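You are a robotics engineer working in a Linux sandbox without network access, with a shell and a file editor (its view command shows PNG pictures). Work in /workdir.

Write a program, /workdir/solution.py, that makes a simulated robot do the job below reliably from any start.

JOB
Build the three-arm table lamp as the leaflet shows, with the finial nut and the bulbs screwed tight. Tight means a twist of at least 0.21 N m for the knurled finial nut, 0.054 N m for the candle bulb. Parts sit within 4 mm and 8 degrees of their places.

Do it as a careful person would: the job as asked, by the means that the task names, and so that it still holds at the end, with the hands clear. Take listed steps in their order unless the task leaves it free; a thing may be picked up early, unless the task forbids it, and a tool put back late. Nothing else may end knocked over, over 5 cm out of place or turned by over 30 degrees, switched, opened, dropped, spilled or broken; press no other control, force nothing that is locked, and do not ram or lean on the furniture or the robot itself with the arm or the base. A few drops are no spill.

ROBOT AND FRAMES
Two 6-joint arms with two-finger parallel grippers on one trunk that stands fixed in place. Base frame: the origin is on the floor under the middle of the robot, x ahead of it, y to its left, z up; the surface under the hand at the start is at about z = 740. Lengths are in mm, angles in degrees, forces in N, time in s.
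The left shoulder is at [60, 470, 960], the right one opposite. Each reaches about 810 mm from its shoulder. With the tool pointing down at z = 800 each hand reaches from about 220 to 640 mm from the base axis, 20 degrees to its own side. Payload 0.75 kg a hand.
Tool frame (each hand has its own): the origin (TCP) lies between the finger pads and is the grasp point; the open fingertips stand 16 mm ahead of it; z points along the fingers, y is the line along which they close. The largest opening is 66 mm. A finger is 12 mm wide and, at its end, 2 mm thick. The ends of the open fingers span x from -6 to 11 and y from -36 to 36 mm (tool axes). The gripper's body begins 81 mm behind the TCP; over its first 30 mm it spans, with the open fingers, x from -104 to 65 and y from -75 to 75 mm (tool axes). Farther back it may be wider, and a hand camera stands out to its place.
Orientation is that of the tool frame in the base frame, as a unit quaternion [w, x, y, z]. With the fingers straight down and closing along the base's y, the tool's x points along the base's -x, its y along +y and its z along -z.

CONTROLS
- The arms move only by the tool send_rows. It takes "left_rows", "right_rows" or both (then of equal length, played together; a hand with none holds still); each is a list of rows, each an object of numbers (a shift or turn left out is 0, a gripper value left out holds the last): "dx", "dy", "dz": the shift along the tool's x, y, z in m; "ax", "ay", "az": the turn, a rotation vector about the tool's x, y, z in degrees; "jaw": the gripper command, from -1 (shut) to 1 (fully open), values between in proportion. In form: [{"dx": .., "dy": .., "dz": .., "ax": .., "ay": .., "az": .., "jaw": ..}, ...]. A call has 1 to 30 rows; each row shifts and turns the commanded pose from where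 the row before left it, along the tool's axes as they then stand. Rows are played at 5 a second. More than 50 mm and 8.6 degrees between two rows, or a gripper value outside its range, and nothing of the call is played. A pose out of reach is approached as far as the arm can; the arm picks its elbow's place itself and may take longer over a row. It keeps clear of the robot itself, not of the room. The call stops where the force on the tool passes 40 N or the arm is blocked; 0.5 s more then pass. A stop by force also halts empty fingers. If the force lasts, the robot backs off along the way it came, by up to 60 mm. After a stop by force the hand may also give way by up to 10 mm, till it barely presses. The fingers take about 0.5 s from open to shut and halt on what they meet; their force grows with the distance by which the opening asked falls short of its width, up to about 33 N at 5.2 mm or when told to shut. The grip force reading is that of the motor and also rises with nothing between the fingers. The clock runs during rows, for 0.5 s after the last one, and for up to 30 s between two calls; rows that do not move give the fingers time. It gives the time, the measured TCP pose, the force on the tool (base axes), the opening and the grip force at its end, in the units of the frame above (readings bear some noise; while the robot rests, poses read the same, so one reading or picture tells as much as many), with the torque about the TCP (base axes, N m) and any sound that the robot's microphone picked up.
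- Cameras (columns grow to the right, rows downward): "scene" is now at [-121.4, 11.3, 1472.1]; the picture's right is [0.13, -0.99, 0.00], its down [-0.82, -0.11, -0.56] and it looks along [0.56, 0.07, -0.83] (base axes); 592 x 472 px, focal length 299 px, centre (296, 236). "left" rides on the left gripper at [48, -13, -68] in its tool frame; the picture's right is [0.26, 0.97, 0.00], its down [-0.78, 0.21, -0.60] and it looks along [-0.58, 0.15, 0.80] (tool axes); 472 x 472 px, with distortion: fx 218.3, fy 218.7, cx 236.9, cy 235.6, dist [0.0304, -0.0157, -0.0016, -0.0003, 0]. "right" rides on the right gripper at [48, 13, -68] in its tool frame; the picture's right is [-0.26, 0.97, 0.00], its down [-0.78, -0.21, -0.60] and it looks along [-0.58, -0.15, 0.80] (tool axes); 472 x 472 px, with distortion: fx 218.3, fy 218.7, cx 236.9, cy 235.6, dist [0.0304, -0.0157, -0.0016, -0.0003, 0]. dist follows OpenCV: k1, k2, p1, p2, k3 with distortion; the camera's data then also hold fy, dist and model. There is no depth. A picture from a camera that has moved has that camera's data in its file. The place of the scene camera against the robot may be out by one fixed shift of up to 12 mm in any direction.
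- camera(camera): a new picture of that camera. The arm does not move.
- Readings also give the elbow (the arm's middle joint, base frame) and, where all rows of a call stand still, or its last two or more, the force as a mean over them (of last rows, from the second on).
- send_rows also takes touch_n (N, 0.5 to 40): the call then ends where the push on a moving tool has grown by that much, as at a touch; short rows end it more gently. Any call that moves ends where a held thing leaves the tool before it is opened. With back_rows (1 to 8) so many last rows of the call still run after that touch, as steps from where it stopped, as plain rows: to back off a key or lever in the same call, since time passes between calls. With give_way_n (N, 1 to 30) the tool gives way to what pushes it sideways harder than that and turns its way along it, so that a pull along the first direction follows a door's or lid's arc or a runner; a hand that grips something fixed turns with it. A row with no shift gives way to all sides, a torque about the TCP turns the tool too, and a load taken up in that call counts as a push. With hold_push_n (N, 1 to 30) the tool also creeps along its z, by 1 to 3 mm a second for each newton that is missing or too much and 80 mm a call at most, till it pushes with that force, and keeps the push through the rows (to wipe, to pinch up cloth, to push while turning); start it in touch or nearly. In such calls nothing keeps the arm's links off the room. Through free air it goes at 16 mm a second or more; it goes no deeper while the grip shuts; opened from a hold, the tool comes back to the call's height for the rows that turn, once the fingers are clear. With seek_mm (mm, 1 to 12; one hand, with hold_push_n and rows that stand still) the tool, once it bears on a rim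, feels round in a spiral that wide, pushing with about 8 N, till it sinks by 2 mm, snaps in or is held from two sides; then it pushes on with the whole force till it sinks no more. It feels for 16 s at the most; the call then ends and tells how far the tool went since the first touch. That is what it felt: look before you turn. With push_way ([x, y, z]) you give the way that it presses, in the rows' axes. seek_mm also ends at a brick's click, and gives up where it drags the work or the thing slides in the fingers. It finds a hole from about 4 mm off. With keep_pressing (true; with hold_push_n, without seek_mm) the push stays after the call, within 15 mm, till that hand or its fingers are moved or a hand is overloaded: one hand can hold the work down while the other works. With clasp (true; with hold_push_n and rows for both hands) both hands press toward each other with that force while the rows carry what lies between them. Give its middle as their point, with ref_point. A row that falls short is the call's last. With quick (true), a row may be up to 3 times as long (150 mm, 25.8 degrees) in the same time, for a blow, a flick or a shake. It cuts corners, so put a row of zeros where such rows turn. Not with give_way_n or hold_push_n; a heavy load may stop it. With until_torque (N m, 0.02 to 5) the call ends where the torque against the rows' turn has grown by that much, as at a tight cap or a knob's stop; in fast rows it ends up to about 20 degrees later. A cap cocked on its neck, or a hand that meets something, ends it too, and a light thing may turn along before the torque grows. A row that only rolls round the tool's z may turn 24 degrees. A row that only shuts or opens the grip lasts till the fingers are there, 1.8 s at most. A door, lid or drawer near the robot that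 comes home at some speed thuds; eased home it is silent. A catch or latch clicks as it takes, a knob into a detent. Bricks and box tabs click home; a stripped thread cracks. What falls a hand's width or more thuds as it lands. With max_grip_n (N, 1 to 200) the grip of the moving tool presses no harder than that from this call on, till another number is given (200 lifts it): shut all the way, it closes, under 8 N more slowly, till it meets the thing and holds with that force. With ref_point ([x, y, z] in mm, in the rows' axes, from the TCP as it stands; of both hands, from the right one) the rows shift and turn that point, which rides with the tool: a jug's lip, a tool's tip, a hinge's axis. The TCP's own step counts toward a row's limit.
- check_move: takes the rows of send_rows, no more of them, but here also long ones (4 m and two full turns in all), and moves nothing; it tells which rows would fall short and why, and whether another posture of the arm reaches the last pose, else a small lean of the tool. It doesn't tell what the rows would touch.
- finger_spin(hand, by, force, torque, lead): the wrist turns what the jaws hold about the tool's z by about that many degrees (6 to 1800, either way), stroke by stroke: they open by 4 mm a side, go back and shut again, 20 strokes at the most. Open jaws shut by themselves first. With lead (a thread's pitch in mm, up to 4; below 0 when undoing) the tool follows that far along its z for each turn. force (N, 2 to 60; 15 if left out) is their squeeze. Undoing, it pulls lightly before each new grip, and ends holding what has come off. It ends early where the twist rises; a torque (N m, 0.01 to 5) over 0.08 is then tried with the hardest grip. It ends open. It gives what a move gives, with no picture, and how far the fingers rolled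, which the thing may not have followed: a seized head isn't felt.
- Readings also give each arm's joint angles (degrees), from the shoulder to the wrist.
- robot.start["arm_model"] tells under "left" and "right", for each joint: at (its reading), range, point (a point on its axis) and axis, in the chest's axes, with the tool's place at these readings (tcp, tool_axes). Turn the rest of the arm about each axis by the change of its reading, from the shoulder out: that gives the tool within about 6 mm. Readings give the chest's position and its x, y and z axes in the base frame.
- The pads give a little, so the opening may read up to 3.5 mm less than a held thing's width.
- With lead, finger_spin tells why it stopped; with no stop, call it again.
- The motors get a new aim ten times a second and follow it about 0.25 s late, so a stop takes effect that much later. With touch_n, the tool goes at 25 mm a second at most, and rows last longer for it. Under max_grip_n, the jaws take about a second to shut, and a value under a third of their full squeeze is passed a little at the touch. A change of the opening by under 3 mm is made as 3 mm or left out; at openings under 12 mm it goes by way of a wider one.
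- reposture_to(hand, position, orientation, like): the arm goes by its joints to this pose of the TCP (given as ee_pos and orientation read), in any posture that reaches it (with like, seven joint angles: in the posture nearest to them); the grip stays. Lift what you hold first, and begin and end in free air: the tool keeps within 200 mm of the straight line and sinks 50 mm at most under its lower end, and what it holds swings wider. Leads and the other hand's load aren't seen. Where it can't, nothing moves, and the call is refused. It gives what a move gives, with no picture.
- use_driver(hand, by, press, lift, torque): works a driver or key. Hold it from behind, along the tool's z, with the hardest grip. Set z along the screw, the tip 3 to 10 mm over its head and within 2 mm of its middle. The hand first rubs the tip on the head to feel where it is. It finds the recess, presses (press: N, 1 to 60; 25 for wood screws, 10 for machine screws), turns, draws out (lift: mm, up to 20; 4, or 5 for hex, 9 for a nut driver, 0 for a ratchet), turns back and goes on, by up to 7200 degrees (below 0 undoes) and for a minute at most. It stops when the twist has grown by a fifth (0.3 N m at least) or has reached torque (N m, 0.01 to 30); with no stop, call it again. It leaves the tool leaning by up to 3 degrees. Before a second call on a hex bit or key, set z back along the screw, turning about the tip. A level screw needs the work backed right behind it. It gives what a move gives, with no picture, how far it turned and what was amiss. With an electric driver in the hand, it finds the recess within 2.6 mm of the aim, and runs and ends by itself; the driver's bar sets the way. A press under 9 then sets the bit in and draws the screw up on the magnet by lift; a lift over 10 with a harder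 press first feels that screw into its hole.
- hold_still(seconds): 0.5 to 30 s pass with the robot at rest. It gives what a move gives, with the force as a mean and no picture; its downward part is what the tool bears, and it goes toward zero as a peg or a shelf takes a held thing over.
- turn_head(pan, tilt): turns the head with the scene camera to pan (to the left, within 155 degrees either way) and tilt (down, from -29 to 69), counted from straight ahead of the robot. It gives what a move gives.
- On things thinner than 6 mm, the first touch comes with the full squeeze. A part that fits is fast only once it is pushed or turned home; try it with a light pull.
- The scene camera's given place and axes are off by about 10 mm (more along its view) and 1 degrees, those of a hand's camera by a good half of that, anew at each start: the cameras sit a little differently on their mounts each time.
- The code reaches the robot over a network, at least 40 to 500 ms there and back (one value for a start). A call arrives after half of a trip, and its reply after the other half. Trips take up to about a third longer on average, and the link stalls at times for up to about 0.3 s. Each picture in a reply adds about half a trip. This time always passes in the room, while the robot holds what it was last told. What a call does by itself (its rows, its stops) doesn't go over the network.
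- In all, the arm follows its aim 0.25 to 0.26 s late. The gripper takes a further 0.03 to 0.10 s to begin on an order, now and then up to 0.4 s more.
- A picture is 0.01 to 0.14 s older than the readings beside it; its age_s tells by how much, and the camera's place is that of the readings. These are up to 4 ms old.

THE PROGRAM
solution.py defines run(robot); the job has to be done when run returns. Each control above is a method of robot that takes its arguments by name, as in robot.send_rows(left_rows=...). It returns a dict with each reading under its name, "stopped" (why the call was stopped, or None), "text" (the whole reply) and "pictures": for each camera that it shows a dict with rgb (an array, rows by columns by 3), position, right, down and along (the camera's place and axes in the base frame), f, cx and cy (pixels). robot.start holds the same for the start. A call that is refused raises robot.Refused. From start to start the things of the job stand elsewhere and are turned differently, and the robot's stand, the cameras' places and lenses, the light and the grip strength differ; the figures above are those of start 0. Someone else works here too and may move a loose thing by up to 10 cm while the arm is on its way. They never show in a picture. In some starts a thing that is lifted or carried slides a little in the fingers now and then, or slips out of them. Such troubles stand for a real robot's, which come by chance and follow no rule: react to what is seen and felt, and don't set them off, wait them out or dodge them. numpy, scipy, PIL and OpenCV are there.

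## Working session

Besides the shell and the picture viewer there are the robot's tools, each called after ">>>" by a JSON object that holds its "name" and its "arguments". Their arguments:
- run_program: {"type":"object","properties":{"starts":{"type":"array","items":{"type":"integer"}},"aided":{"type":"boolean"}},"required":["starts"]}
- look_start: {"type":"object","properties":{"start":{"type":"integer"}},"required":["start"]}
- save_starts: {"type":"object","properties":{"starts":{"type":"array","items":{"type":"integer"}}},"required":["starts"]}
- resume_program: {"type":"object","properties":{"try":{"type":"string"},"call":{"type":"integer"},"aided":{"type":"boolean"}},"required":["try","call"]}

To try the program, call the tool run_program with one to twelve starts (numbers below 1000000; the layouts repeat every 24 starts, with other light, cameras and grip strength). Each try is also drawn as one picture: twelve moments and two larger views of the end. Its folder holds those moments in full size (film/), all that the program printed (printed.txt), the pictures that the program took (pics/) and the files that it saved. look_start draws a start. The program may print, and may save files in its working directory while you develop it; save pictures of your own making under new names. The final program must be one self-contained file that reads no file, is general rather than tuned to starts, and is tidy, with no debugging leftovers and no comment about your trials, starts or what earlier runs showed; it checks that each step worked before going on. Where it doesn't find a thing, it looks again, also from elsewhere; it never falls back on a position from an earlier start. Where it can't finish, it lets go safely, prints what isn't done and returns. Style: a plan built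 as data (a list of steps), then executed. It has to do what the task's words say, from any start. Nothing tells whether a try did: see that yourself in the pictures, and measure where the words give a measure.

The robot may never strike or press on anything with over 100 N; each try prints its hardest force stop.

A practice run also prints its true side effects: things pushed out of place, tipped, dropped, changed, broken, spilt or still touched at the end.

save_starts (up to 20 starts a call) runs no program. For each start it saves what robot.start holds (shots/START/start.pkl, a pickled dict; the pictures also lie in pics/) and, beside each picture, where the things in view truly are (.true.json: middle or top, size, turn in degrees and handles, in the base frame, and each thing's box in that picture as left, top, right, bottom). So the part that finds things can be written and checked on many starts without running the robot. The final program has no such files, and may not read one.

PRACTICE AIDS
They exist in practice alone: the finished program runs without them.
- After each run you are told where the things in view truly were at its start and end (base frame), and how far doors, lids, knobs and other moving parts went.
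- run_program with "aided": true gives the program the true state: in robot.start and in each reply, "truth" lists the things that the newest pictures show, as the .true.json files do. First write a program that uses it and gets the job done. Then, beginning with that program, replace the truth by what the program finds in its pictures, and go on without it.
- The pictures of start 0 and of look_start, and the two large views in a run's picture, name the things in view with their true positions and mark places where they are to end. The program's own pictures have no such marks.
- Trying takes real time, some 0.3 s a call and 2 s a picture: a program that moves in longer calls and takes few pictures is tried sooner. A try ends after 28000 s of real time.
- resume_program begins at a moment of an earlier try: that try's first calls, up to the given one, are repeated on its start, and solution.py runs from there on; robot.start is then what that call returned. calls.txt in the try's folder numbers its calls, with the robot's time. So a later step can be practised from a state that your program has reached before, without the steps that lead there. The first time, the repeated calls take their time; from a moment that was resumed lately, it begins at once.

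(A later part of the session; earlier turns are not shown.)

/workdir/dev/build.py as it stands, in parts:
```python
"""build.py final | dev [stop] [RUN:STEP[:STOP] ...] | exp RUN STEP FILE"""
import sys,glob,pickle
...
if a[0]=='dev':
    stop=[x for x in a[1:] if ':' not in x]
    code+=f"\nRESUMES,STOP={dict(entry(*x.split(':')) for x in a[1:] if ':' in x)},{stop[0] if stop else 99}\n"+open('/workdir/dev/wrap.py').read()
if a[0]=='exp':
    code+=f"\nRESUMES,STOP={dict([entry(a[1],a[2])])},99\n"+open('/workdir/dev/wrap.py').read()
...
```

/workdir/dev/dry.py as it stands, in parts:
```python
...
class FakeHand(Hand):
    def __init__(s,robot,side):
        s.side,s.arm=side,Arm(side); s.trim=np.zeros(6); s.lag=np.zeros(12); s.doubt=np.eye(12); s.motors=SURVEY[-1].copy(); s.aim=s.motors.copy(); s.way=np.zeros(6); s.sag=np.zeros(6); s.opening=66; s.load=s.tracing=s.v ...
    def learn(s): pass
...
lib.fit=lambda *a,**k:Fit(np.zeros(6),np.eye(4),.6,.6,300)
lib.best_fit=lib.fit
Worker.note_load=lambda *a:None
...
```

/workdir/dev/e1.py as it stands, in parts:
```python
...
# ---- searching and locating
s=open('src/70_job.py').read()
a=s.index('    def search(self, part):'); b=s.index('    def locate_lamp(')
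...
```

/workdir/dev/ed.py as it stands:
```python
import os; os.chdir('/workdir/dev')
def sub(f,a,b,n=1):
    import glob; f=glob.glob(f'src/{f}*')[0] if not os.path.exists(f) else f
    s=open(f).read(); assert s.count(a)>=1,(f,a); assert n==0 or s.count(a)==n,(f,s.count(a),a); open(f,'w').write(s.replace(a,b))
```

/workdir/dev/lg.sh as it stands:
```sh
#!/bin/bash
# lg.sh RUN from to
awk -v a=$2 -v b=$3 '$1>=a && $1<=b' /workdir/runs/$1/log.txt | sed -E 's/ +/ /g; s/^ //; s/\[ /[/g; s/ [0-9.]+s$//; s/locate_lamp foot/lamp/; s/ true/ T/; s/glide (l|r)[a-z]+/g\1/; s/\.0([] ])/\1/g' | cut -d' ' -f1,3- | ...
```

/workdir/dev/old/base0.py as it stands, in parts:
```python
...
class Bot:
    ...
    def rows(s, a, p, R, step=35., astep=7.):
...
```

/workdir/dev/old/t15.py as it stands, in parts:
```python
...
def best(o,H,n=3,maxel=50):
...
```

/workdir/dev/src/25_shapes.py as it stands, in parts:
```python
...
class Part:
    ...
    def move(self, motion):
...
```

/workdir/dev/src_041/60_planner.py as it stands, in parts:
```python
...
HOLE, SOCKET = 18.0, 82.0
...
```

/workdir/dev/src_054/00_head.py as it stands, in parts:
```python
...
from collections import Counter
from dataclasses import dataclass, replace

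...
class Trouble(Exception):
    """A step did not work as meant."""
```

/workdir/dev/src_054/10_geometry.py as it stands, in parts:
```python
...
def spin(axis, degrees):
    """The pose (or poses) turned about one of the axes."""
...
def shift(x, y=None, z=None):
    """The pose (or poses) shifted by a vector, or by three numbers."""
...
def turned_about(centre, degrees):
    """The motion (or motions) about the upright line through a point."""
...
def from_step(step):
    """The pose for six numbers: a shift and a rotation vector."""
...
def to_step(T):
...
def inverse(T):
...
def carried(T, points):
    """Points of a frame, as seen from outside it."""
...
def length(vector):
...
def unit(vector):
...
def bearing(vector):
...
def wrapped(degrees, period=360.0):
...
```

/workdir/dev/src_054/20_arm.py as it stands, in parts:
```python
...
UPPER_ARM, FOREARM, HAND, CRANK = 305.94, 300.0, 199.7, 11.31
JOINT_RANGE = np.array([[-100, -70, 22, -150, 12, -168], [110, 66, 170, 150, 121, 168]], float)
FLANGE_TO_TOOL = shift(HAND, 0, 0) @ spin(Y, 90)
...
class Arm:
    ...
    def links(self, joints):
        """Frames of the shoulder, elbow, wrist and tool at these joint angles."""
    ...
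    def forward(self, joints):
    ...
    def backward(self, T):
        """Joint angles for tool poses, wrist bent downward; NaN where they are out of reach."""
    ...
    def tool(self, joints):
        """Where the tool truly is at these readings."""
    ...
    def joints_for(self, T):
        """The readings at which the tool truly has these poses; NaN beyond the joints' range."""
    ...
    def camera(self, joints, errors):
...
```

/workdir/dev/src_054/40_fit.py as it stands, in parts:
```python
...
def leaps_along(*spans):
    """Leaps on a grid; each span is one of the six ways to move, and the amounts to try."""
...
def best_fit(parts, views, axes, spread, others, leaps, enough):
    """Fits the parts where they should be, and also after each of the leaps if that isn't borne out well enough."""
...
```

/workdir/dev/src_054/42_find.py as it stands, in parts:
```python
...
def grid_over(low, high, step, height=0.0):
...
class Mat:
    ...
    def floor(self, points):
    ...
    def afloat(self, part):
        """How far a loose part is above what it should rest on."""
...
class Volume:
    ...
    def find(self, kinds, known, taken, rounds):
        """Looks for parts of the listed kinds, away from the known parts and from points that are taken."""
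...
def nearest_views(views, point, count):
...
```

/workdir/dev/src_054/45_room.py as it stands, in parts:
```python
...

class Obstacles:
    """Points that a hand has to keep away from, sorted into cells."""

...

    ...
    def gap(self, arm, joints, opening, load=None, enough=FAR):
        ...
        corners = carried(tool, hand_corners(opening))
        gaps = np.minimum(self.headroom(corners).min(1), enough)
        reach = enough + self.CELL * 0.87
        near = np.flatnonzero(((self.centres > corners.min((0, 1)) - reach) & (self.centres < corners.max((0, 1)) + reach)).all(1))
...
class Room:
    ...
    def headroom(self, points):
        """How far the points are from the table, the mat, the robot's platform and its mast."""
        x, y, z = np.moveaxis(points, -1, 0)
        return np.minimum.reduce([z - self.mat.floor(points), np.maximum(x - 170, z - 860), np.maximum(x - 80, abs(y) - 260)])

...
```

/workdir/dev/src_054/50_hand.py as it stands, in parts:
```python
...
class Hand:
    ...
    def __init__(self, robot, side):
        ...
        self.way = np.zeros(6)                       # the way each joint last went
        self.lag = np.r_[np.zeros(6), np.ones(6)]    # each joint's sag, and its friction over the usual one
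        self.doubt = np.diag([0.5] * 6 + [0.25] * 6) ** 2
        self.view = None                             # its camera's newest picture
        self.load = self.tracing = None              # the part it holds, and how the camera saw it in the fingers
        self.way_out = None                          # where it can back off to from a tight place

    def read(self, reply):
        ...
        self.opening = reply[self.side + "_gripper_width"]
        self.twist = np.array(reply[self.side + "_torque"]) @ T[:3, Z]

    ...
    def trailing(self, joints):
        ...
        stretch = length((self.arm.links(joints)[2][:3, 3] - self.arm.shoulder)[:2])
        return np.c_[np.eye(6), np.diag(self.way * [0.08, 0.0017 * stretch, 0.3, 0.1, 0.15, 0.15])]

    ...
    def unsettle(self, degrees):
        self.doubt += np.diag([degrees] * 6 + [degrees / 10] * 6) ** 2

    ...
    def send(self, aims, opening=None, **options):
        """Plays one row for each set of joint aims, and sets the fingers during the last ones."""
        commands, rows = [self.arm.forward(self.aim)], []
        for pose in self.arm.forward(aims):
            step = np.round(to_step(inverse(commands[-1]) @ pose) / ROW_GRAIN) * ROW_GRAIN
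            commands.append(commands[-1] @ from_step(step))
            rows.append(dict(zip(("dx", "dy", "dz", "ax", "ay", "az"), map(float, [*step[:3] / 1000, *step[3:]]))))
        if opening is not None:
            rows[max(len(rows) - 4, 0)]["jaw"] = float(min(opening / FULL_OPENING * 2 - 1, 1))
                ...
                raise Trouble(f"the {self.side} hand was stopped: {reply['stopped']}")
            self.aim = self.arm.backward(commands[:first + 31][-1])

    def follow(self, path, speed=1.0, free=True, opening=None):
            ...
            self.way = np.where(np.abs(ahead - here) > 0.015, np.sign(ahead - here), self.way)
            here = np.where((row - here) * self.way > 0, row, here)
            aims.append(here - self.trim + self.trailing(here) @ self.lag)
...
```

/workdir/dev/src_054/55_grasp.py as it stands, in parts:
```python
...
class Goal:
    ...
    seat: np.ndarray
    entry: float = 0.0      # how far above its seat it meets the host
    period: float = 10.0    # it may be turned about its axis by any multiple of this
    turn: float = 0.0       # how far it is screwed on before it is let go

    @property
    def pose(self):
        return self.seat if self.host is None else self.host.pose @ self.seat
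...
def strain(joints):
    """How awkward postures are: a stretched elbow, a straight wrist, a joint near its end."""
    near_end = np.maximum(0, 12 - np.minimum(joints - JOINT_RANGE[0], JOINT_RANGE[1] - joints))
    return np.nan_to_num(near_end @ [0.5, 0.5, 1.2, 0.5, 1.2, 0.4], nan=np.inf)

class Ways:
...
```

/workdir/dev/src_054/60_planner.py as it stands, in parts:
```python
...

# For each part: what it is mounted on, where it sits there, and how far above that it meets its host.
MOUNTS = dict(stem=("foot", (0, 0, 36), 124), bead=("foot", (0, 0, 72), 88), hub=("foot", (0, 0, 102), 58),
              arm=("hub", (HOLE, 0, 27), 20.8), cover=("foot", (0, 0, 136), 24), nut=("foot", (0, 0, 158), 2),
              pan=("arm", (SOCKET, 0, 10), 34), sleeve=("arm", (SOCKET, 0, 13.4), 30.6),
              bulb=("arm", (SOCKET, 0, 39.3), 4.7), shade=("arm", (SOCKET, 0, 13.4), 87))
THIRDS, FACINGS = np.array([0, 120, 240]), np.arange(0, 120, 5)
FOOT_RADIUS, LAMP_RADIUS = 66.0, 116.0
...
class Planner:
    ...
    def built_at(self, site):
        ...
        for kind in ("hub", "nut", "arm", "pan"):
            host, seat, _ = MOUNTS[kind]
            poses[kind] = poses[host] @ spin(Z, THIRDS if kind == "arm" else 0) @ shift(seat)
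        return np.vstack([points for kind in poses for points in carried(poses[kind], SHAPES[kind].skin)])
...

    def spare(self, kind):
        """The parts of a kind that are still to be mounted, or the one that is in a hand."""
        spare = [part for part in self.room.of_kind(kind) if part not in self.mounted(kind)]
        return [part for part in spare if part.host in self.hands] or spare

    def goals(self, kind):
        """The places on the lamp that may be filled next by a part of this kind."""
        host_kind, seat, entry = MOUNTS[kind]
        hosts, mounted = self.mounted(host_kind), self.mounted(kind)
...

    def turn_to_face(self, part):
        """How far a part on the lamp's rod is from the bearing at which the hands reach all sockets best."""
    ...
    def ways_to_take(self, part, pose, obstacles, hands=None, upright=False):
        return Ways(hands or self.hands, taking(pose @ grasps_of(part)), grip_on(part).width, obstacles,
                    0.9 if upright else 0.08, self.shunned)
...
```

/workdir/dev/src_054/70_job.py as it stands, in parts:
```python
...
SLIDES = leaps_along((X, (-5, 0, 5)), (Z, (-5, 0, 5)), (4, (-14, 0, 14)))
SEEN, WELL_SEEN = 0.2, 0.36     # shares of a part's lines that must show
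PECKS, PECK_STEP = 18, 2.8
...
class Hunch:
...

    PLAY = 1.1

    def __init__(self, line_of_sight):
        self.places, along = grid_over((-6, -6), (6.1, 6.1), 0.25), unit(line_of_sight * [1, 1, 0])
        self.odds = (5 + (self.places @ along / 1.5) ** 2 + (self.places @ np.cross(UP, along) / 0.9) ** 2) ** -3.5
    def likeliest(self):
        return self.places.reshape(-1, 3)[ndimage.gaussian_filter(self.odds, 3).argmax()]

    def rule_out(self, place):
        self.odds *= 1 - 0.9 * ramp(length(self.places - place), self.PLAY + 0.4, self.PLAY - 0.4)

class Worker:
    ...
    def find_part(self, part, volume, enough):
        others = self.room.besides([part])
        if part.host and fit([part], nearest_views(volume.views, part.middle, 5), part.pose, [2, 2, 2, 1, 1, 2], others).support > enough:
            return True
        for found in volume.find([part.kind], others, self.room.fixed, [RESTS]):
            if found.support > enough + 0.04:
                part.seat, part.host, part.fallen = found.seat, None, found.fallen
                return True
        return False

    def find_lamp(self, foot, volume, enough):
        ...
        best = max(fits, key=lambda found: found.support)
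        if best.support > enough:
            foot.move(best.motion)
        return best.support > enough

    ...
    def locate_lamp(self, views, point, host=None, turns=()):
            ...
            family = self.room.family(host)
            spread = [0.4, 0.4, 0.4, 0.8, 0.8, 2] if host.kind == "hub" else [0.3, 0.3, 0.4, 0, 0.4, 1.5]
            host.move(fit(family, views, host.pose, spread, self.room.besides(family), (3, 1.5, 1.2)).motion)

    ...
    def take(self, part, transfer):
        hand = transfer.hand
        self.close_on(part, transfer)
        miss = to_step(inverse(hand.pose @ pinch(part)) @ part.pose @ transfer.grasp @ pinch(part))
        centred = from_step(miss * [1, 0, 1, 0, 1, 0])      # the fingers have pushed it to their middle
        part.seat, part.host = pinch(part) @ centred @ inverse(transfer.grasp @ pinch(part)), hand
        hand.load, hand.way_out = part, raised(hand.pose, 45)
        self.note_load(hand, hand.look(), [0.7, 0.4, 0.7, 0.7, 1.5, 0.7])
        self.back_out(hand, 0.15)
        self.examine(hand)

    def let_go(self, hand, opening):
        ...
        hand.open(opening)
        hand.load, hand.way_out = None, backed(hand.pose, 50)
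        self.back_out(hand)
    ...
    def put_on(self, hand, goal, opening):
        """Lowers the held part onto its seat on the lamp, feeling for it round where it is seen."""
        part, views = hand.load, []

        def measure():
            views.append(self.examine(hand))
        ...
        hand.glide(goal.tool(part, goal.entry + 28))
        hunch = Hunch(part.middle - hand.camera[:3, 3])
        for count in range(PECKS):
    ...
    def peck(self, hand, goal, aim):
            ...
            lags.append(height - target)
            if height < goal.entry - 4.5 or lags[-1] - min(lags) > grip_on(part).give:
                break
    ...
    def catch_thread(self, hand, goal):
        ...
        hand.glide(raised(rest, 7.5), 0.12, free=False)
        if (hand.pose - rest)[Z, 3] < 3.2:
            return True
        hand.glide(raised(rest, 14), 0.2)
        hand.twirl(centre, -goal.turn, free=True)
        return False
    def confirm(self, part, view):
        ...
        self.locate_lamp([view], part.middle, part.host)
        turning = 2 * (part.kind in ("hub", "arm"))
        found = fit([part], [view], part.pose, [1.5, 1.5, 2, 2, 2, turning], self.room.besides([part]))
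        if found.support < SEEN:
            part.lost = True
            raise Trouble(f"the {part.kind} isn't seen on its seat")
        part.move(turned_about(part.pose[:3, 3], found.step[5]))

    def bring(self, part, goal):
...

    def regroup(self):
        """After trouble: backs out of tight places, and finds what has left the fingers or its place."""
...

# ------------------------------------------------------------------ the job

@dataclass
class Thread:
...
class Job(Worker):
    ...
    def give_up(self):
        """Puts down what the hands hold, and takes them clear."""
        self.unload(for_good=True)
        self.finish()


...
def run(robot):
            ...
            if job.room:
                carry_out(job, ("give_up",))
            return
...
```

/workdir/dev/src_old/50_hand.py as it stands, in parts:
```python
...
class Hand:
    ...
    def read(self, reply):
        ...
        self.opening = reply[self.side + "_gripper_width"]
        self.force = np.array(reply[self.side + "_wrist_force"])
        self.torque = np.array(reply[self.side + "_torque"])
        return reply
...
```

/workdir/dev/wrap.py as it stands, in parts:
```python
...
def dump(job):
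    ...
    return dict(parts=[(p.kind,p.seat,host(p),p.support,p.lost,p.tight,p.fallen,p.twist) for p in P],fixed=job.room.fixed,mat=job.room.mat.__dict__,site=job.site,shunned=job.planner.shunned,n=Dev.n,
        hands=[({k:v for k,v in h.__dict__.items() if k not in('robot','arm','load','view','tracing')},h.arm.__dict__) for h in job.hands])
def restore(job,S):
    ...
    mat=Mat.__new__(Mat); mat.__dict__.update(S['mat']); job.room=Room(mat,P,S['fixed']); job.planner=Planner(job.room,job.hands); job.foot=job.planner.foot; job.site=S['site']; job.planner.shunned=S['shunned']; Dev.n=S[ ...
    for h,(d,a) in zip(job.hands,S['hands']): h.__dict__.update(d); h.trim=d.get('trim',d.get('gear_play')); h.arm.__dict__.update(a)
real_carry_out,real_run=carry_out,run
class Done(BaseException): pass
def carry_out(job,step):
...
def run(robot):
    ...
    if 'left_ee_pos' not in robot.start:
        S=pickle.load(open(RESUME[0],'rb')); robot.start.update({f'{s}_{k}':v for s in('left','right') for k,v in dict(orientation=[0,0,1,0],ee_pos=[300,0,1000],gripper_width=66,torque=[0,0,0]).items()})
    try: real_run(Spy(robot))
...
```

```bash
cd /workdir/dev; export OPENBLAS_NUM_THREADS=1; cat > e5.py <<'E'
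exec(open('ed.py').read())
# joint ranges
sub('20','[[-100, -70, 22, -150, 12, -168], [110, 66, 170, 150, 121, 168]]','[[-104, -74, 18, -154, 8, -172], [114, 69, 174, 154, 125, 172]]')
sub('55','''    near_end = np.maximum(0, 12 - np.minimum(joints - JOINT_RANGE[0], JOINT_RANGE[1] - joints))
    return np.nan_to_num(near_end @ [0.5, 0.5, 1.2, 0.5, 1.2, 0.4], nan=np.inf)''',
'''    margin = np.minimum(joints - JOINT_RANGE[0], JOINT_RANGE[1] - joints)
    cost = np.maximum(0, [16, 15, 16, 16, 16, 16] - margin) @ [0.5, 0.5, 1.2, 0.5, 1.2, 0.4]
    return np.nan_to_num(cost + 6 * np.maximum(0, [9, 6, 7, 9, 8, 10] - margin).sum(-1), nan=np.inf)''')
# the robot's body
sub('45','''class Obstacles:''','''def body_gap(points):
    """How far the points are from the robot's platform and mast."""
    x, y, z = np.moveaxis(points, -1, 0)
    return np.minimum(np.maximum(x - 170, z - 860), np.maximum(x - 80, abs(y) - 260))


class Obstacles:''')
sub('45','''        gaps = np.minimum(self.headroom(corners).min(1), enough)
''','''        as_read = carried(arm.forward(joints), hand_corners(opening))       # the robot guards its body by its readings
        gaps = np.minimum(np.minimum(self.headroom(corners), body_gap(as_read) - 5).min(1), enough)
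''')
sub('45','''        """How far the points are from the table, the mat, the robot's platform and its mast."""
        x, y, z = np.moveaxis(points, -1, 0)
        return np.minimum.reduce([z - self.mat.floor(points), np.maximum(x - 170, z - 860), np.maximum(x - 80, abs(y) - 260)])''',
'''        """How far the points are from the table, the mat and the robot's body."""
        return np.minimum(points[..., Z] - self.mat.floor(points), body_gap(points))''')
# the hand
sub('50','''        self.lag = np.r_[np.zeros(6), np.ones(6)]    # each joint's sag, and its friction over the usual one
        self.doubt = np.diag([0.5] * 6 + [0.25] * 6) ** 2''','''        self.lag = np.r_[np.zeros(6), np.ones(7)]    # each joint's offset; its friction and the arm's sag over the usual
        self.doubt = np.diag([0.5] * 6 + [0.25] * 7) ** 2''')
sub('50','''        self.twist = np.array(''','''        self.force = np.array(reply[self.side + "_wrist_force"])
        self.twist = np.array(''')
sub('50','''        return np.c_[np.eye(6), np.diag(self.way * [0.08, 0.0017 * stretch, 0.3, 0.1, 0.15, 0.15])]''',
'''        friction = self.way * [0.08, 0.0017 * stretch, 0.3, 0.1, 0.15, 0.15]
        return np.c_[np.eye(6), np.diag(friction), [0, 0.0033 * (310 - stretch), 0, 0, 0, 0]]''')
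sub('50','[degrees / 10] * 6','[degrees / 10] * 7')
sub('50','''            step = np.round(to_step(inverse(commands[-1]) @ pose) / ROW_GRAIN) * ROW_GRAIN
            commands.append(commands[-1] @ from_step(step))
            rows.append(dict(zip(("dx", "dy", "dz", "ax", "ay", "az"), map(float, [*step[:3] / 1000, *step[3:]]))))
''','''            whole = to_step(inverse(commands[-1]) @ pose)
            for left in range(int(max(length(whole[:3]) / 48, length(whole[3:]) / 8.3)) + 1, 0, -1):
                step = np.round(to_step(inverse(commands[-1]) @ pose) / left / ROW_GRAIN) * ROW_GRAIN
                commands.append(commands[-1] @ from_step(step))
                rows.append(dict(zip(("dx", "dy", "dz", "ax", "ay", "az"), map(float, [*step[:3] / 1000, *step[3:]]))))
''')
sub('50','''            self.aim = self.arm.backward(commands[:first + 31][-1])''','''            if any("out of reach" in key for key in reply):
                self.aim = self.motors + self.trailing(self.joints) @ self.lag
                raise Trouble(f"the {self.side} hand fell short")
            self.aim = self.arm.backward(commands[:first + 31][-1])''')
sub('50','"""Plays one row for each set of joint aims,','"""Plays rows that lead through a list of joint aims,')
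sub('50','here = np.where((row - here) * self.way > 0, row, here)','here = np.where(((row - here) * self.way > 0) | (np.abs(row - here) > 1), row, here)')
sub('50','''        self.way_out = None ''','''        self.goal = None                             # where it is putting that part
        self.way_out = None ''')
sub('wrap.py','h.arm.__dict__.update(a)','h.arm.__dict__.update(a)\n    for h in job.hands:\n        if len(h.lag)==12: st=length((h.arm.links(h.joints)[2][:3,3]-h.arm.shoulder)[:2]); h.lag=np.r_[h.lag,1]; h.lag[1]-=.0033*(310-st); D=np.eye(13)*.06; D[:12,:12]=h.doubt; h.doubt=D')
sub('wrap.py',"'view','tracing')","'view','tracing','goal')")
sub('dry.py','s.lag=np.zeros(12); s.doubt=np.eye(12);','s.lag=np.zeros(13); s.doubt=np.eye(13); s.goal=None; s.force=np.zeros(3);')
sub('lib.py','torque=[0,0,0])','torque=[0,0,0],wrist_force=[0,0,0])')
sub('wrap.py','torque=[0,0,0])','torque=[0,0,0],wrist_force=[0,0,0])')
# goals
sub('55','''    entry: float = 0.0      # how far above its seat it meets the host
    period: float = 10.0    # it may be turned about its axis by any multiple of this
    turn: float = 0.0       # how far it is screwed on before it is let go
''','''    entry: float = 0.0      # how far above its seat it meets the host
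    slack: float = 6.0      # from how far above its seat it drops home by itself
    play: float = 1.1       # how far from the middle it still goes on
    period: float = 10.0    # it may be turned about its axis by any multiple of this
    turn: float = 0.0       # how far it is screwed on before it is let go
''')
sub('60','''# For each part: what it is mounted on, where it sits there, and how far above that it meets its host.
MOUNTS = dict(stem=("foot", (0, 0, 36), 124), bead=("foot", (0, 0, 72), 88), hub=("foot", (0, 0, 102), 58),
              arm=("hub", (HOLE, 0, 27), 20.8), cover=("foot", (0, 0, 136), 24), nut=("foot", (0, 0, 158), 2),
              pan=("arm", (SOCKET, 0, 10), 34), sleeve=("arm", (SOCKET, 0, 13.4), 30.6),
              bulb=("arm", (SOCKET, 0, 39.3), 4.7), shade=("arm", (SOCKET, 0, 13.4), 87))
''','''# For each part, the kind of its host and its goal there.
MOUNTS = dict(stem=Goal("foot", shift(0, 0, 36), 124), bead=Goal("foot", shift(0, 0, 72), 88),
              hub=Goal("foot", shift(0, 0, 102), 58, period=120), arm=Goal("hub", shift(HOLE, 0, 27), 20.8, 4, period=360),
              cover=Goal("foot", shift(0, 0, 136), 24), nut=Goal("foot", shift(0, 0, 158), 2, turn=-220),
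              pan=Goal("arm", shift(SOCKET, 0, 10), 34, 7), sleeve=Goal("arm", shift(SOCKET, 0, 13.4), 30.6),
              bulb=Goal("arm", shift(SOCKET, 0, 39.3), 4.7, 2.85), shade=Goal("arm", shift(SOCKET, 0, 13.4), 87, 4.2, 2))
''')
sub('60','''            host, seat, _ = MOUNTS[kind]
            poses[kind] = poses[host] @ spin(Z, THIRDS if kind == "arm" else 0) @ shift(seat)''',
'''            poses[kind] = poses[MOUNTS[kind].host] @ spin(Z, THIRDS if kind == "arm" else 0) @ MOUNTS[kind].seat''')
s=open('src/60_planner.py').read(); a=s.index('        host_kind, seat, entry = MOUNTS[kind]'); b=s.index('    def turn_to_face')
s=s[:a]+'''        goal = MOUNTS[kind]
        hosts, mounted, turns = self.mounted(goal.host), self.mounted(kind), [0]
        if goal.host == "arm":
            supply = self.nearest_hand(np.mean([part.middle for part in self.spare(kind)], 0))
            hosts = sorted((arm for arm in hosts if not any(part.host is arm for part in mounted)),
                           key=lambda arm: -length((arm.pose @ goal.seat)[:3, 3] - supply.arm.shoulder))
        if kind == "arm":
            turns = [turn for turn in THIRDS if all(abs(wrapped(turn - bearing(arm.seat[:3, 3]))) > 60 for arm in mounted)]
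        if kind == "hub":
            turns = [self.turn_to_face(self.foot)]
        return [replace(goal, host=hosts[0], seat=spin(Z, turn) @ goal.seat) for turn in turns]

'''+s[b:]; open('src/60_planner.py','w').write(s)
sub('60','''        """The parts of a kind that are still to be mounted, or the one that is in a hand."""''','''        """The parts of a kind that are still to be mounted, or the one that is in a hand or askew on the lamp."""''')
sub('60','if part.host in self.hands] or spare','if part.host in self.hands or self.askew(part)] or spare')
sub('60','''    def spare(self, kind):''','''    def askew(self, part):
        return part.host is None and self.room.mat.afloat(part) > 100

    def lift(self, part):
        """How high a part is lifted when it is taken."""
        return 45 + self.askew(part) * MOUNTS[part.kind].entry * 0.7

    def spare(self, kind):''')
sub('60','''        return Ways(hands or self.hands, taking(pose @ grasps_of(part)), grip_on(part).width, obstacles,''',
'''        return Ways(hands or self.hands, taking(pose @ grasps_of(part), self.lift(part)), grip_on(part).width, obstacles,''')
sub('70','raised(hand.pose, 45)','raised(hand.pose, lift)')
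sub('70','''        hand = transfer.hand
        self.close_on(part, transfer)
        miss =''','''        hand, lift = transfer.hand, self.planner.lift(part)
        self.close_on(part, transfer)
        miss =''')
# hunch, pecks
sub('70','''    PLAY = 1.1

    def __init__(self, line_of_sight):
        self.places, along = grid_over((-6, -6), (6.1, 6.1), 0.25), unit(line_of_sight * [1, 1, 0])''',
'''    def __init__(self, line_of_sight, play):
        self.play, self.places, along = play, grid_over((-6, -6), (6.1, 6.1), 0.25), unit(line_of_sight * [1, 1, 0])''')
sub('70','ndimage.gaussian_filter(self.odds, 3)','ndimage.gaussian_filter(self.odds, 2.7 * self.play)')
sub('70','self.PLAY + 0.4, self.PLAY - 0.4','self.play + 0.4, self.play - 0.4')
sub('70','Hunch(part.middle - hand.camera[:3, 3])','Hunch(part.middle - hand.camera[:3, 3], goal.play)')
sub('70','lags[-1] - min(lags) > grip_on(part).give:','lags[-1] - min(lags) > grip_on(part).give + 3 * (height > goal.entry + 2.5):')
sub('70','''            self.examine(hand)
            if goal.offset(part)[Z] > (target + 8 if target > 0 else min(4, goal.entry / 2 + 0.5)):''',
'''            self.examine(hand)
            if goal.offset(part)[Z] > (target + 8 if target > 0 else goal.slack):''')
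sub('70','''        if (hand.pose - rest)[Z, 3] < 3.2:
            return True
        hand.glide(raised(rest, 14), 0.2)
        hand.twirl(centre, -goal.turn, free=True)''','''        if (hand.pose - rest)[Z, 3] < 3.2 or hand.force[Z] < -10:
            hand.glide(rest, 0.12, free=False)
            return True
        hand.glide(raised(rest, 14), 0.2, free=False)
        hand.twirl(centre, -goal.turn)''')
# host fit
sub('70','''            spread = [0.4, 0.4, 0.4, 0.8, 0.8, 2] if host.kind == "hub" else [0.3, 0.3, 0.4, 0, 0.4, 1.5]
            host.move(fit(family, views, host.pose, spread, self.room.besides(family), (3, 1.5, 1.2)).motion)''',
'''            spread, reach = ([0.4, 0.4, 0.4, 0.8, 0.8, 2], 3) if host.kind == "hub" else ([1.5, 1.5, 0.8, 0, 0.4, 1.5], 5)
            pose = fit(family, views, host.pose, spread, self.room.besides(family), (reach, 3, 1.5, 1.2)).motion @ host.pose
            self.foot.move(shift((pose - host.pose)[:3, 3]))
            host.put(pose, host.host)''')
E
python3 e5.py; grep -n "MOUNTS\|Goal(" src/*.py | cut -c1-170
```

```text
src/60_planner.py:6:MOUNTS = dict(stem=Goal("foot", shift(0, 0, 36), 124), bead=Goal("foot", shift(0, 0, 72), 88),
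src/60_planner.py:7:              hub=Goal("foot", shift(0, 0, 102), 58, period=120), arm=Goal("hub", shift(HOLE, 0, 27), 20.8, 4, period=360),
src/60_planner.py:8:              cover=Goal("foot", shift(0, 0, 136), 24), nut=Goal("foot", shift(0, 0, 158), 2, turn=-220),
src/60_planner.py:9:              pan=Goal("arm", shift(SOCKET, 0, 10), 34, 7), sleeve=Goal("arm", shift(SOCKET, 0, 13.4), 30.6),
src/60_planner.py:10:              bulb=Goal("arm", shift(SOCKET, 0, 39.3), 4.7, 2.85), shade=Goal("arm", shift(SOCKET, 0, 13.4), 87, 4.2, 2))
src/60_planner.py:83:            poses[kind] = poses[MOUNTS[kind].host] @ spin(Z, THIRDS if kind == "arm" else 0) @ MOUNTS[kind].seat
src/60_planner.py:143:                yield from (Goal(None, shift(spot) @ seat, period=period) for seat in seats)
src/60_planner.py:155:        return 45 + self.askew(part) * MOUNTS[part.kind].entry * 0.7
src/60_planner.py:164:        goal = MOUNTS[kind]
```

```bash
cd /workdir/dev; export OPENBLAS_NUM_THREADS=1; cat > e6.py <<'E'
exec(open('ed.py').read())
sub('70','''SEEN, WELL_SEEN =''','''ASKEW = leaps_along((3, (-9, 0, 9)), (4, (-9, 0, 9)))
SEEN, WELL_SEEN =''')
sub('70','''        others = self.room.besides([part])
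        if part.host and fit([part], nearest_views(volume.views, part.middle, 5), part.pose, [2, 2, 2, 1, 1, 2], others).support > enough:
            return True
        for found in volume.find([part.kind], others, self.room.fixed, [RESTS]):
            if found.support > enough + 0.04:
                part.seat, part.host, part.fallen = found.seat, None, found.fallen
                return True
        return False
''','''        for found in volume.find([part.kind], self.room.besides([part]), self.room.fixed, [RESTS]):
            if found.support > enough + 0.04:
                part.seat, part.host, part.fallen = found.seat, None, found.fallen
                return True
        return part.host is not None and self.find_on_seat(part, nearest_views(volume.views, part.middle, 4), enough - 0.05)

    def find_on_seat(self, part, views, enough):
        """Whether a part shows at its seat.  A shade may stand askew on the rim of its pan, and then counts as loose."""
        turning, may_lean = 2 * (part.kind in ("hub", "arm")), part.kind == "shade"
        found = best_fit([part], views, part.pose, [1.5, 1.5, 2, 2, 2, turning], self.room.besides([part]), ASKEW,
                         may_lean * WELL_SEEN)
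        if found.support > enough and may_lean and length(found.step[3:5]) > 6.5:
            part.put(found.motion @ part.pose, None)
        elif found.support > enough:
            part.move(turned_about(part.pose[:3, 3], found.step[5]))
        return found.support > enough
''')
sub('70','''        if best.support > enough:
            foot.move(best.motion)
        return best.support > enough''','''        found = best.support > (SEEN + 0.05 if length(best.step[:3]) < 10 else enough)
        if found:
            foot.move(best.motion)
        return found''')
sub('70','''        turning = 2 * (part.kind in ("hub", "arm"))
        found = fit([part], [view], part.pose, [1.5, 1.5, 2, 2, 2, turning], self.room.besides([part]))
        if found.support < SEEN:
            part.lost = True
            raise Trouble(f"the {part.kind} isn't seen on its seat")
        part.move(turned_about(part.pose[:3, 3], found.step[5]))
''','''        part.lost = not self.find_on_seat(part, [view], SEEN)
        if part.lost or part.host is None:
            raise Trouble(f"the {part.kind} isn't on its seat")
''')
sub('70','''        part, views = hand.load, []

        def measure''','''        part, views, hand.goal = hand.load, [], goal

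        def measure''')
sub('70','''        hand.load, hand.way_out = None, backed(hand.pose, 50)''','''        hand.load, hand.goal, hand.way_out = None, None, backed(hand.pose, 50)''')
s=open('src/70_job.py').read(); a=s.index('    def regroup(self):'); b=s.index('\n\n# ------------------------------------------------------------------ the job')
s=s[:a]+'''    def back_off(self):
        """After trouble: notes what has left the fingers and whether the lamp may have moved, and leaves tight places."""
        for hand in self.hands:
            part, goal, hand.goal = hand.load, hand.goal, None
            if part and hand.opening < grip_on(part).width * 0.6:
                entered = goal and length(goal.offset(part)[:2]) < 8 and goal.offset(part)[Z] < goal.entry + 3
                part.put(*((goal.pose, goal.host) if entered else (part.pose, None)))
                part.lost, hand.load = True, None
            if hand.way_out is not None:
                self.foot.lost |= length((hand.pose - self.foot.pose)[:2, 3]) < LAMP_RADIUS + 30
                self.back_out(hand, 0.25)

    def regroup(self):
        """Finds what isn't where it was, the lamp first."""
        self.back_off()
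        for part in [self.foot, *self.room.parts]:
            if part.lost:
                self.search(part)
'''+s[b:]; open('src/70_job.py','w').write(s)
sub('70','''        self.unload(for_good=True)
        self.finish()
''','''        for action in (self.back_off, lambda: self.unload(for_good=True), self.finish):
            with suppress(Trouble):
                action()
''')
sub('70','''carry_out(job, ("give_up",))''','''job.give_up()''')
sub('00','from dataclasses','from contextlib import suppress\nfrom dataclasses')
E
python3 e6.py; sed -i 's/^lib.best_fit=lib.fit/lib.best_fit=lib.fit/' dry.py
(python3 dry.py d1.png 0 3 5 6 9 10 13 14 19 20 > d1.txt 2>&1 &  python3 dry.py d2.png 21 23 8 11 12 15 16 17 18 22 27 28 > d2.txt 2>&1; wait); cut -c1-60 d1.txt d2.txt; grep -o "FAIL.*" d1.txt d2.txt
```

```text
0 [522. -43.] -> [ 386. -116.] cpu 30 sim 2018 pics 277 stem
3 [537. -41.] -> [386. -50.] cpu 37 sim 2075 pics 285 stem:r
5 [521. -49.] -> [ 386. -122.] cpu 38 sim 2168 pics 301 stem
6 [512. -58.] -> [ 380. -128.] cpu 53 sim 2173 pics 309 stem
9 [411.  99.] -> [320.  46.] cpu 20 sim 1964 pics 269 stem:l
10 [515.  52.] -> [374.  40.] cpu 24 sim 2011 pics 281 stem:
13 [461.  -9.] -> [338. -44.] cpu 33 sim 2056 pics 277 stem:
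14 [492. -88.] -> [374. -50.] cpu 34 sim 1992 pics 269 stem:
19 [460. -75.] -> [ 356. -128.] cpu 30 sim 1983 pics 269 ste
20 [497.  75.] -> [374.  40.] cpu 27 sim 2019 pics 273 stem:
21 [567. -47.] -> [ 416. -128.] cpu 64 sim 2332 pics 325 ste
23 [ 480. -103.] -> [ 380. -146.] cpu 44 sim 2189 pics 309 s
8 [516.  -1.] -> [380. -50.] cpu 37 sim 2053 pics 277 stem:r
11 [525.   1.] -> [380. -50.] cpu 39 sim 2072 pics 285 stem:
12 [ 422. -101.] -> [ 320. -104.] cpu 26 sim 1980 pics 269 s
15 [515.  44.] -> [374.  40.] cpu 18 sim 1956 pics 265 stem:
16 [512.  -2.] -> [374. -50.] cpu 50 sim 2088 pics 285 stem:
17 [531.  40.] -> [386. -32.] cpu 27 sim 2074 pics 285 stem:
18 [458.  43.] -> [332.  22.] cpu 21 sim 2022 pics 277 stem:
22 [473. -52.] -> [344. -50.] cpu 29 sim 2048 pics 277 stem:
27 [537. -43.] -> [ 392. -116.] cpu 36 sim 2160 pics 301 ste
28 [470. -97.] -> [ 344. -122.] cpu 48 sim 1956 pics 269 ste
```

```bash
cd /workdir/dev; python3 - <<'E'
exec(open('ed.py').read())
sub('build.py',"stop=[x for x in a[1:] if ':' not in x]","stop=[x for x in a[1:] if x.isdigit()]")
sub('build.py',"if a[0]=='exp':","    code+=''.join(open(x).read() for x in a[1:] if x.endswith('.py'))\nif a[0]=='exp':")
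E
cat > exp/mishap.py <<'E'

START=os.getcwd().split('_')[-1]; _put_on=Worker.put_on; Dev.mishaps=0
def put_on(self,hand,goal,opening):
    part=hand.load
    if part.kind=='shade' and Dev.mishaps==0:
        Dev.mishaps+=1; say('FORCING an offset'); old=Hunch.likeliest; Hunch.likeliest=lambda s:np.array([3.2,2.2,0])
        try: return _put_on(self,hand,replace(goal,slack=20),opening)
        except Trouble: self.foot.lost=True; raise
        finally: Hunch.likeliest=old
    if part.kind=='arm' and Dev.mishaps<2 and Dev.number-1==6+Dev.mishaps:
        Dev.mishaps+=1; say('FORCING a drop'); g=self.planner.nearest_place(part); t=self.planner.direct(part,g); g=replace(g,seat=g.seat@spin(Z,t.spin))
        self.travel(hand,hand.arm.joints_for(g.tool(part,45))); hand.open(40); hand.way_out=raised(hand.pose,20); hand.shut(200); raise Trouble('dropped')
    return _put_on(self,hand,goal,opening)
Worker.put_on=put_on
E
python3 build.py dev 053_start28:26:28 053_start22:6:10 exp/mishap.py
```

```text
resume 053_start28 call 999
resume 053_start22 call 235
```

>>> {"name": "resume_program", "arguments": {"try": "053_start22", "call": 235, "aided": true}}

```text
start 22: the program ran to its end; ended at 1712 s after 463 calls; force stops 0; side effects: none; picture: runs/055_start22/film.png
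truly, at the start (base frame, mm): lamp foot middle [471.0, -55.0, 829.0], turned -91.0 degrees; brass stem middle [423.0, -170.0, 767.0], turned 74.0 degrees; china bead middle [333.0, 33.0, 764.0], turned -91.0 degrees; lamp hub middle [412.0, 75.0, 762.0], turned 48.0 degrees; hub cover middle [350.0, -43.0, 756.0], turned -85.0 degrees; lamp arm middle [337.0, -264.0, 800.0], turned -91.0 degrees; drip pan middle [357.0, 186.0, 755.0], turned -91.0 degrees; candle sleeve middle [489.0, 87.0, 763.0], turned -5.0 degrees; tulip shade middle [361.0, 406.0, 774.0], turned -96.0 degrees; lamp arm middle [432.0, -266.0, 800.0], turned -91.0 degrees; drip pan middle [452.0, 184.0, 755.0], turned -91.0 degrees; candle sleeve middle [560.0, 41.0, 763.0], turned 14.0 degrees; tulip shade middle [641.0, 209.0, 783.0], turned 9.0 degrees; lamp arm middle [527.0, -268.0, 800.0], turned -91.0 degrees; drip pan middle [547.0, 182.0, 755.0], turned -91.0 degrees; candle sleeve middle [479.0, -232.0, 763.0], turned -109.0 degrees
truly, at the end (base frame, mm): lamp foot middle [344.0, -53.0, 829.0], turned -93.0 degrees; brass stem middle [344.0, -53.0, 803.0], turned -133.0 degrees; china bead middle [344.0, -53.0, 836.0], turned -128.0 degrees; lamp hub middle [345.0, -53.0, 864.0], turned 87.0 degrees; hub cover middle [313.0, -162.0, 756.0], turned -149.0 degrees; lamp arm middle [399.0, -89.0, 882.0], turned -33.0 degrees; drip pan middle [357.0, 186.0, 755.0], turned -91.0 degrees; candle sleeve middle [489.0, 87.0, 763.0], turned -5.0 degrees; tulip shade middle [361.0, 406.0, 774.0], turned -96.0 degrees; lamp arm middle [349.0, 11.0, 882.0], turned 87.0 degrees; drip pan middle [452.0, 184.0, 755.0], turned -91.0 degrees; candle sleeve middle [570.0, 76.0, 763.0], turned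 1.0 degrees; tulip shade middle [641.0, 209.0, 783.0], turned 9.0 degrees; lamp arm middle [287.0, -82.0, 882.0], turned -153.0 degrees; drip pan middle [547.0, 182.0, 755.0], turned -91.0 degrees; candle sleeve middle [476.0, -247.0, 763.0], turned -108.0 degrees
At mount arm 1 - dropped
At mount arm 1 - the arm isn't to be found
At mount arm 2 - dropped
At mount arm 2 - the right hand can't reach there
At mount arm 2 - the right hand can't reach there
At mount arm 2 - the arm isn't where it was
```

```bash
cd /workdir/dev; ./lg.sh 055_start22 235 700 | grep -E "STEP|TROUBLE|SEARCH|FOUND|plan|FORC|PECK|confirm|find_|shut" | cut -c1-150
```

```text
235 STEP 6 mount arm 1 cpu 1
235 plan arm loose [529.2 -265 801.2] -> [347.5 -33.1 877.5] right lean 0 camera down cost 6 [27 27]
244 shut right F [-4 -2.3 1.4] w 11 26.0
247 plan arm held [528.6 -265.3 848.1] -> [347.5 -33.1 877.5] right lean 1 camera down cost 11 [0 27]
247 FORCING a drop
250 shut right F [-1.7 -1.9 1.7] w 0 19.7
250 TROUBLE dropped
251 SEARCH foot [346 -51.1 828.5]
261 find_lamp foot [-0.2 0.6 0.2 -0 0 -0] sup 0.60/0.64 n1645 T [344 -53 829] tilt 0 err [1.9 2.5 -0.2]
261 find_lamp foot [-0.2 0.6 0.2 -0 0 -0] sup 0.60/0.64 n1645 T [344 -53 829] tilt 0 err [1.9 2.5 -0.2]
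261 find_lamp foot [-14.2 -81.8 0.8 -0 -0 -20.6] sup 0.04/0.05 n1762 T [344 -53 829] tilt 0 err [-12.1 -79.9 0.3]
261 FOUND foot [345.9 -50.5 828.8] [-0 0 1] T [344 -53 829] tilt 0 err [1.9 2.5 -0.2]
261 SEARCH arm [485.8 -130.4 833.1]
322 TROUBLE the arm isn't to be found
322 SEARCH arm [485.8 -130.4 833.1]
383 FOUND arm [516.2 -202.9 764.6] [0.8 -0.5 0.4] T [511 -203 773] tilt 65 relerr [3.3 -2.4 -8.2]
383 plan arm loose [434 -263.2 800.9] -> [347.3 -32.5 877.8] right lean 0 camera up cost 7 [27 27]
391 shut right F [-3 -1.3 2.6] w 11 26.3
394 plan arm held [434.5 -261.9 845.3] -> [347.3 -32.5 877.8] right lean 0 camera down cost 4 [0 27]
407 PECK arm [0 0] [-0.6 -0.7 -7.5] True
413 find_on_seat arm [0.5 -0 0.5 0.3 1.3 -0.1] sup 0.47/0.47 n192 T [348 12 880] tilt 5 relerr [-0 1.1 0.8]
413 STEP 7 mount arm 2 cpu 98
413 plan arm loose [339.3 -261.2 800.6] -> [329.8 -58 877.5] right lean 2 camera down cost 8 [27 27]
422 shut right F [0.8 0.4 4] w 11 25.9
425 plan arm held [339 -261.5 845.1] -> [329.8 -58 877.5] right lean 2 camera down cost 4 [0 27]
425 FORCING a drop
428 shut right F [0.2 -1 0.1] w 0 20.2
428 TROUBLE dropped
429 SEARCH foot [345.9 -51 828.1]
439 find_lamp foot [0.3 0.6 0 -0 -0 0] sup 0.54/0.54 n2230 T [344 -53 829] tilt 0 err [2.2 2.6 -0.8]
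439 find_lamp foot [0.3 0.6 0 -0 -0 0] sup 0.54/0.54 n2230 T [344 -53 829] tilt 0 err [2.2 2.6 -0.8]
439 find_lamp foot [-26.7 -92.3 -0 0 0 -9] sup 0.06/0.06 n2337 T [344 -53 829] tilt 0 err [-24.8 -90.3 -0.9]
439 FOUND foot [346.2 -50.4 828.2] [-0 0 1] T [344 -53 829] tilt 0 err [2.2 2.6 -0.8]
439 SEARCH arm [494.6 -81.8 833.4]
499 FOUND arm [558.1 -14.3 760.5] [1 0.1 -0] T [556 -17 761] tilt 90 relerr [-0.2 0.1 0.3]
499 plan arm loose [516.2 -202.9 764.6] -> [330.2 -57.4 877.5] right lean 95 camera up cost 33 [28 36]
504 TROUBLE the right hand can't reach there
505 plan arm loose [515.3 -202 769] -> [330.2 -57.4 877.5] right lean 81 camera up cost 39 [28 36]
509 TROUBLE the right hand can't reach there
510 plan arm loose [514.5 -200.9 771.2] -> [479.4 -176.1 758.9] right lean 29 camera down cost 28 [28 36]
519 shut right F [-3.2 -0.8 5.4] w 20.2 25.7
522 plan arm held [513.7 -200.1 815.9] -> [438.9 -124.4 758.9] right lean 30 camera down cost 5 [0 36]
531 TROUBLE the arm isn't where it was
531 SEARCH arm [485.5 -128.7 764.4]
591 FOUND arm [485.1 -132.2 760.6] [-0 -1 -0] T [483 -134 761] tilt 90 relerr [-0.2 -0.8 0.4]
591 plan arm loose [485.1 -132.2 760.6] -> [330.2 -57.4 877.5] right lean 80 camera up cost 4 [36 36]
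600 shut right F [-2.7 -2.3 2.6] w 20.2 26.0
603 plan arm held [485.5 -130.6 804.7] -> [330.2 -57.4 877.5] right lean 81 camera up cost 3 [0 36]
616 PECK arm [0 0] [-0.5 0.3 -9.4] True
622 find_on_seat arm [-0.5 -1 -1.2 -0.1 2.5 -1.2] sup 0.47/0.47 n210 T [285 -82 881] tilt 4 relerr [-0 3 -1.2]
622 STEP 8 mount arm 3 cpu 255
630 shut right F [0 0 2.6] w 11 26.2
635 plan arm loose [558.1 -14.3 760.5] -> [489.4 -63.9 758.9] right lean 50 camera down cost 33 [36 36]
643 shut right F [-3.8 -3 3.1] w 20 25.9
646 plan arm held [559 -16.5 804] -> [499.4 -23.9 758.9] right lean 51 camera down cost 13 [0 36]
655 plan arm loose [505.1 -69 760.5] -> [362.5 -52.4 879.7] right lean 81 camera up cost 5 [36 36]
664 shut right F [2 -0.4 5.5] w 20 26.2
667 plan arm held [505.2 -67.9 807.5] -> [362.5 -52.4 879.7] right lean 81 camera up cost 3 [0 36]
679 PECK arm [0 0] [0.1 0.3 -7.3] True
685 find_on_seat arm [-0.4 1.1 -1 0.7 2 1.1] sup 0.53/0.53 n210 T [409 -55 882] tilt 2 relerr [-2 1.6 0.2]
685 STEP 9 face_arms cpu 268
693 shut right F [0.1 1.6 7.6] w 11 25.9
698 STEP 10 (stop)
```

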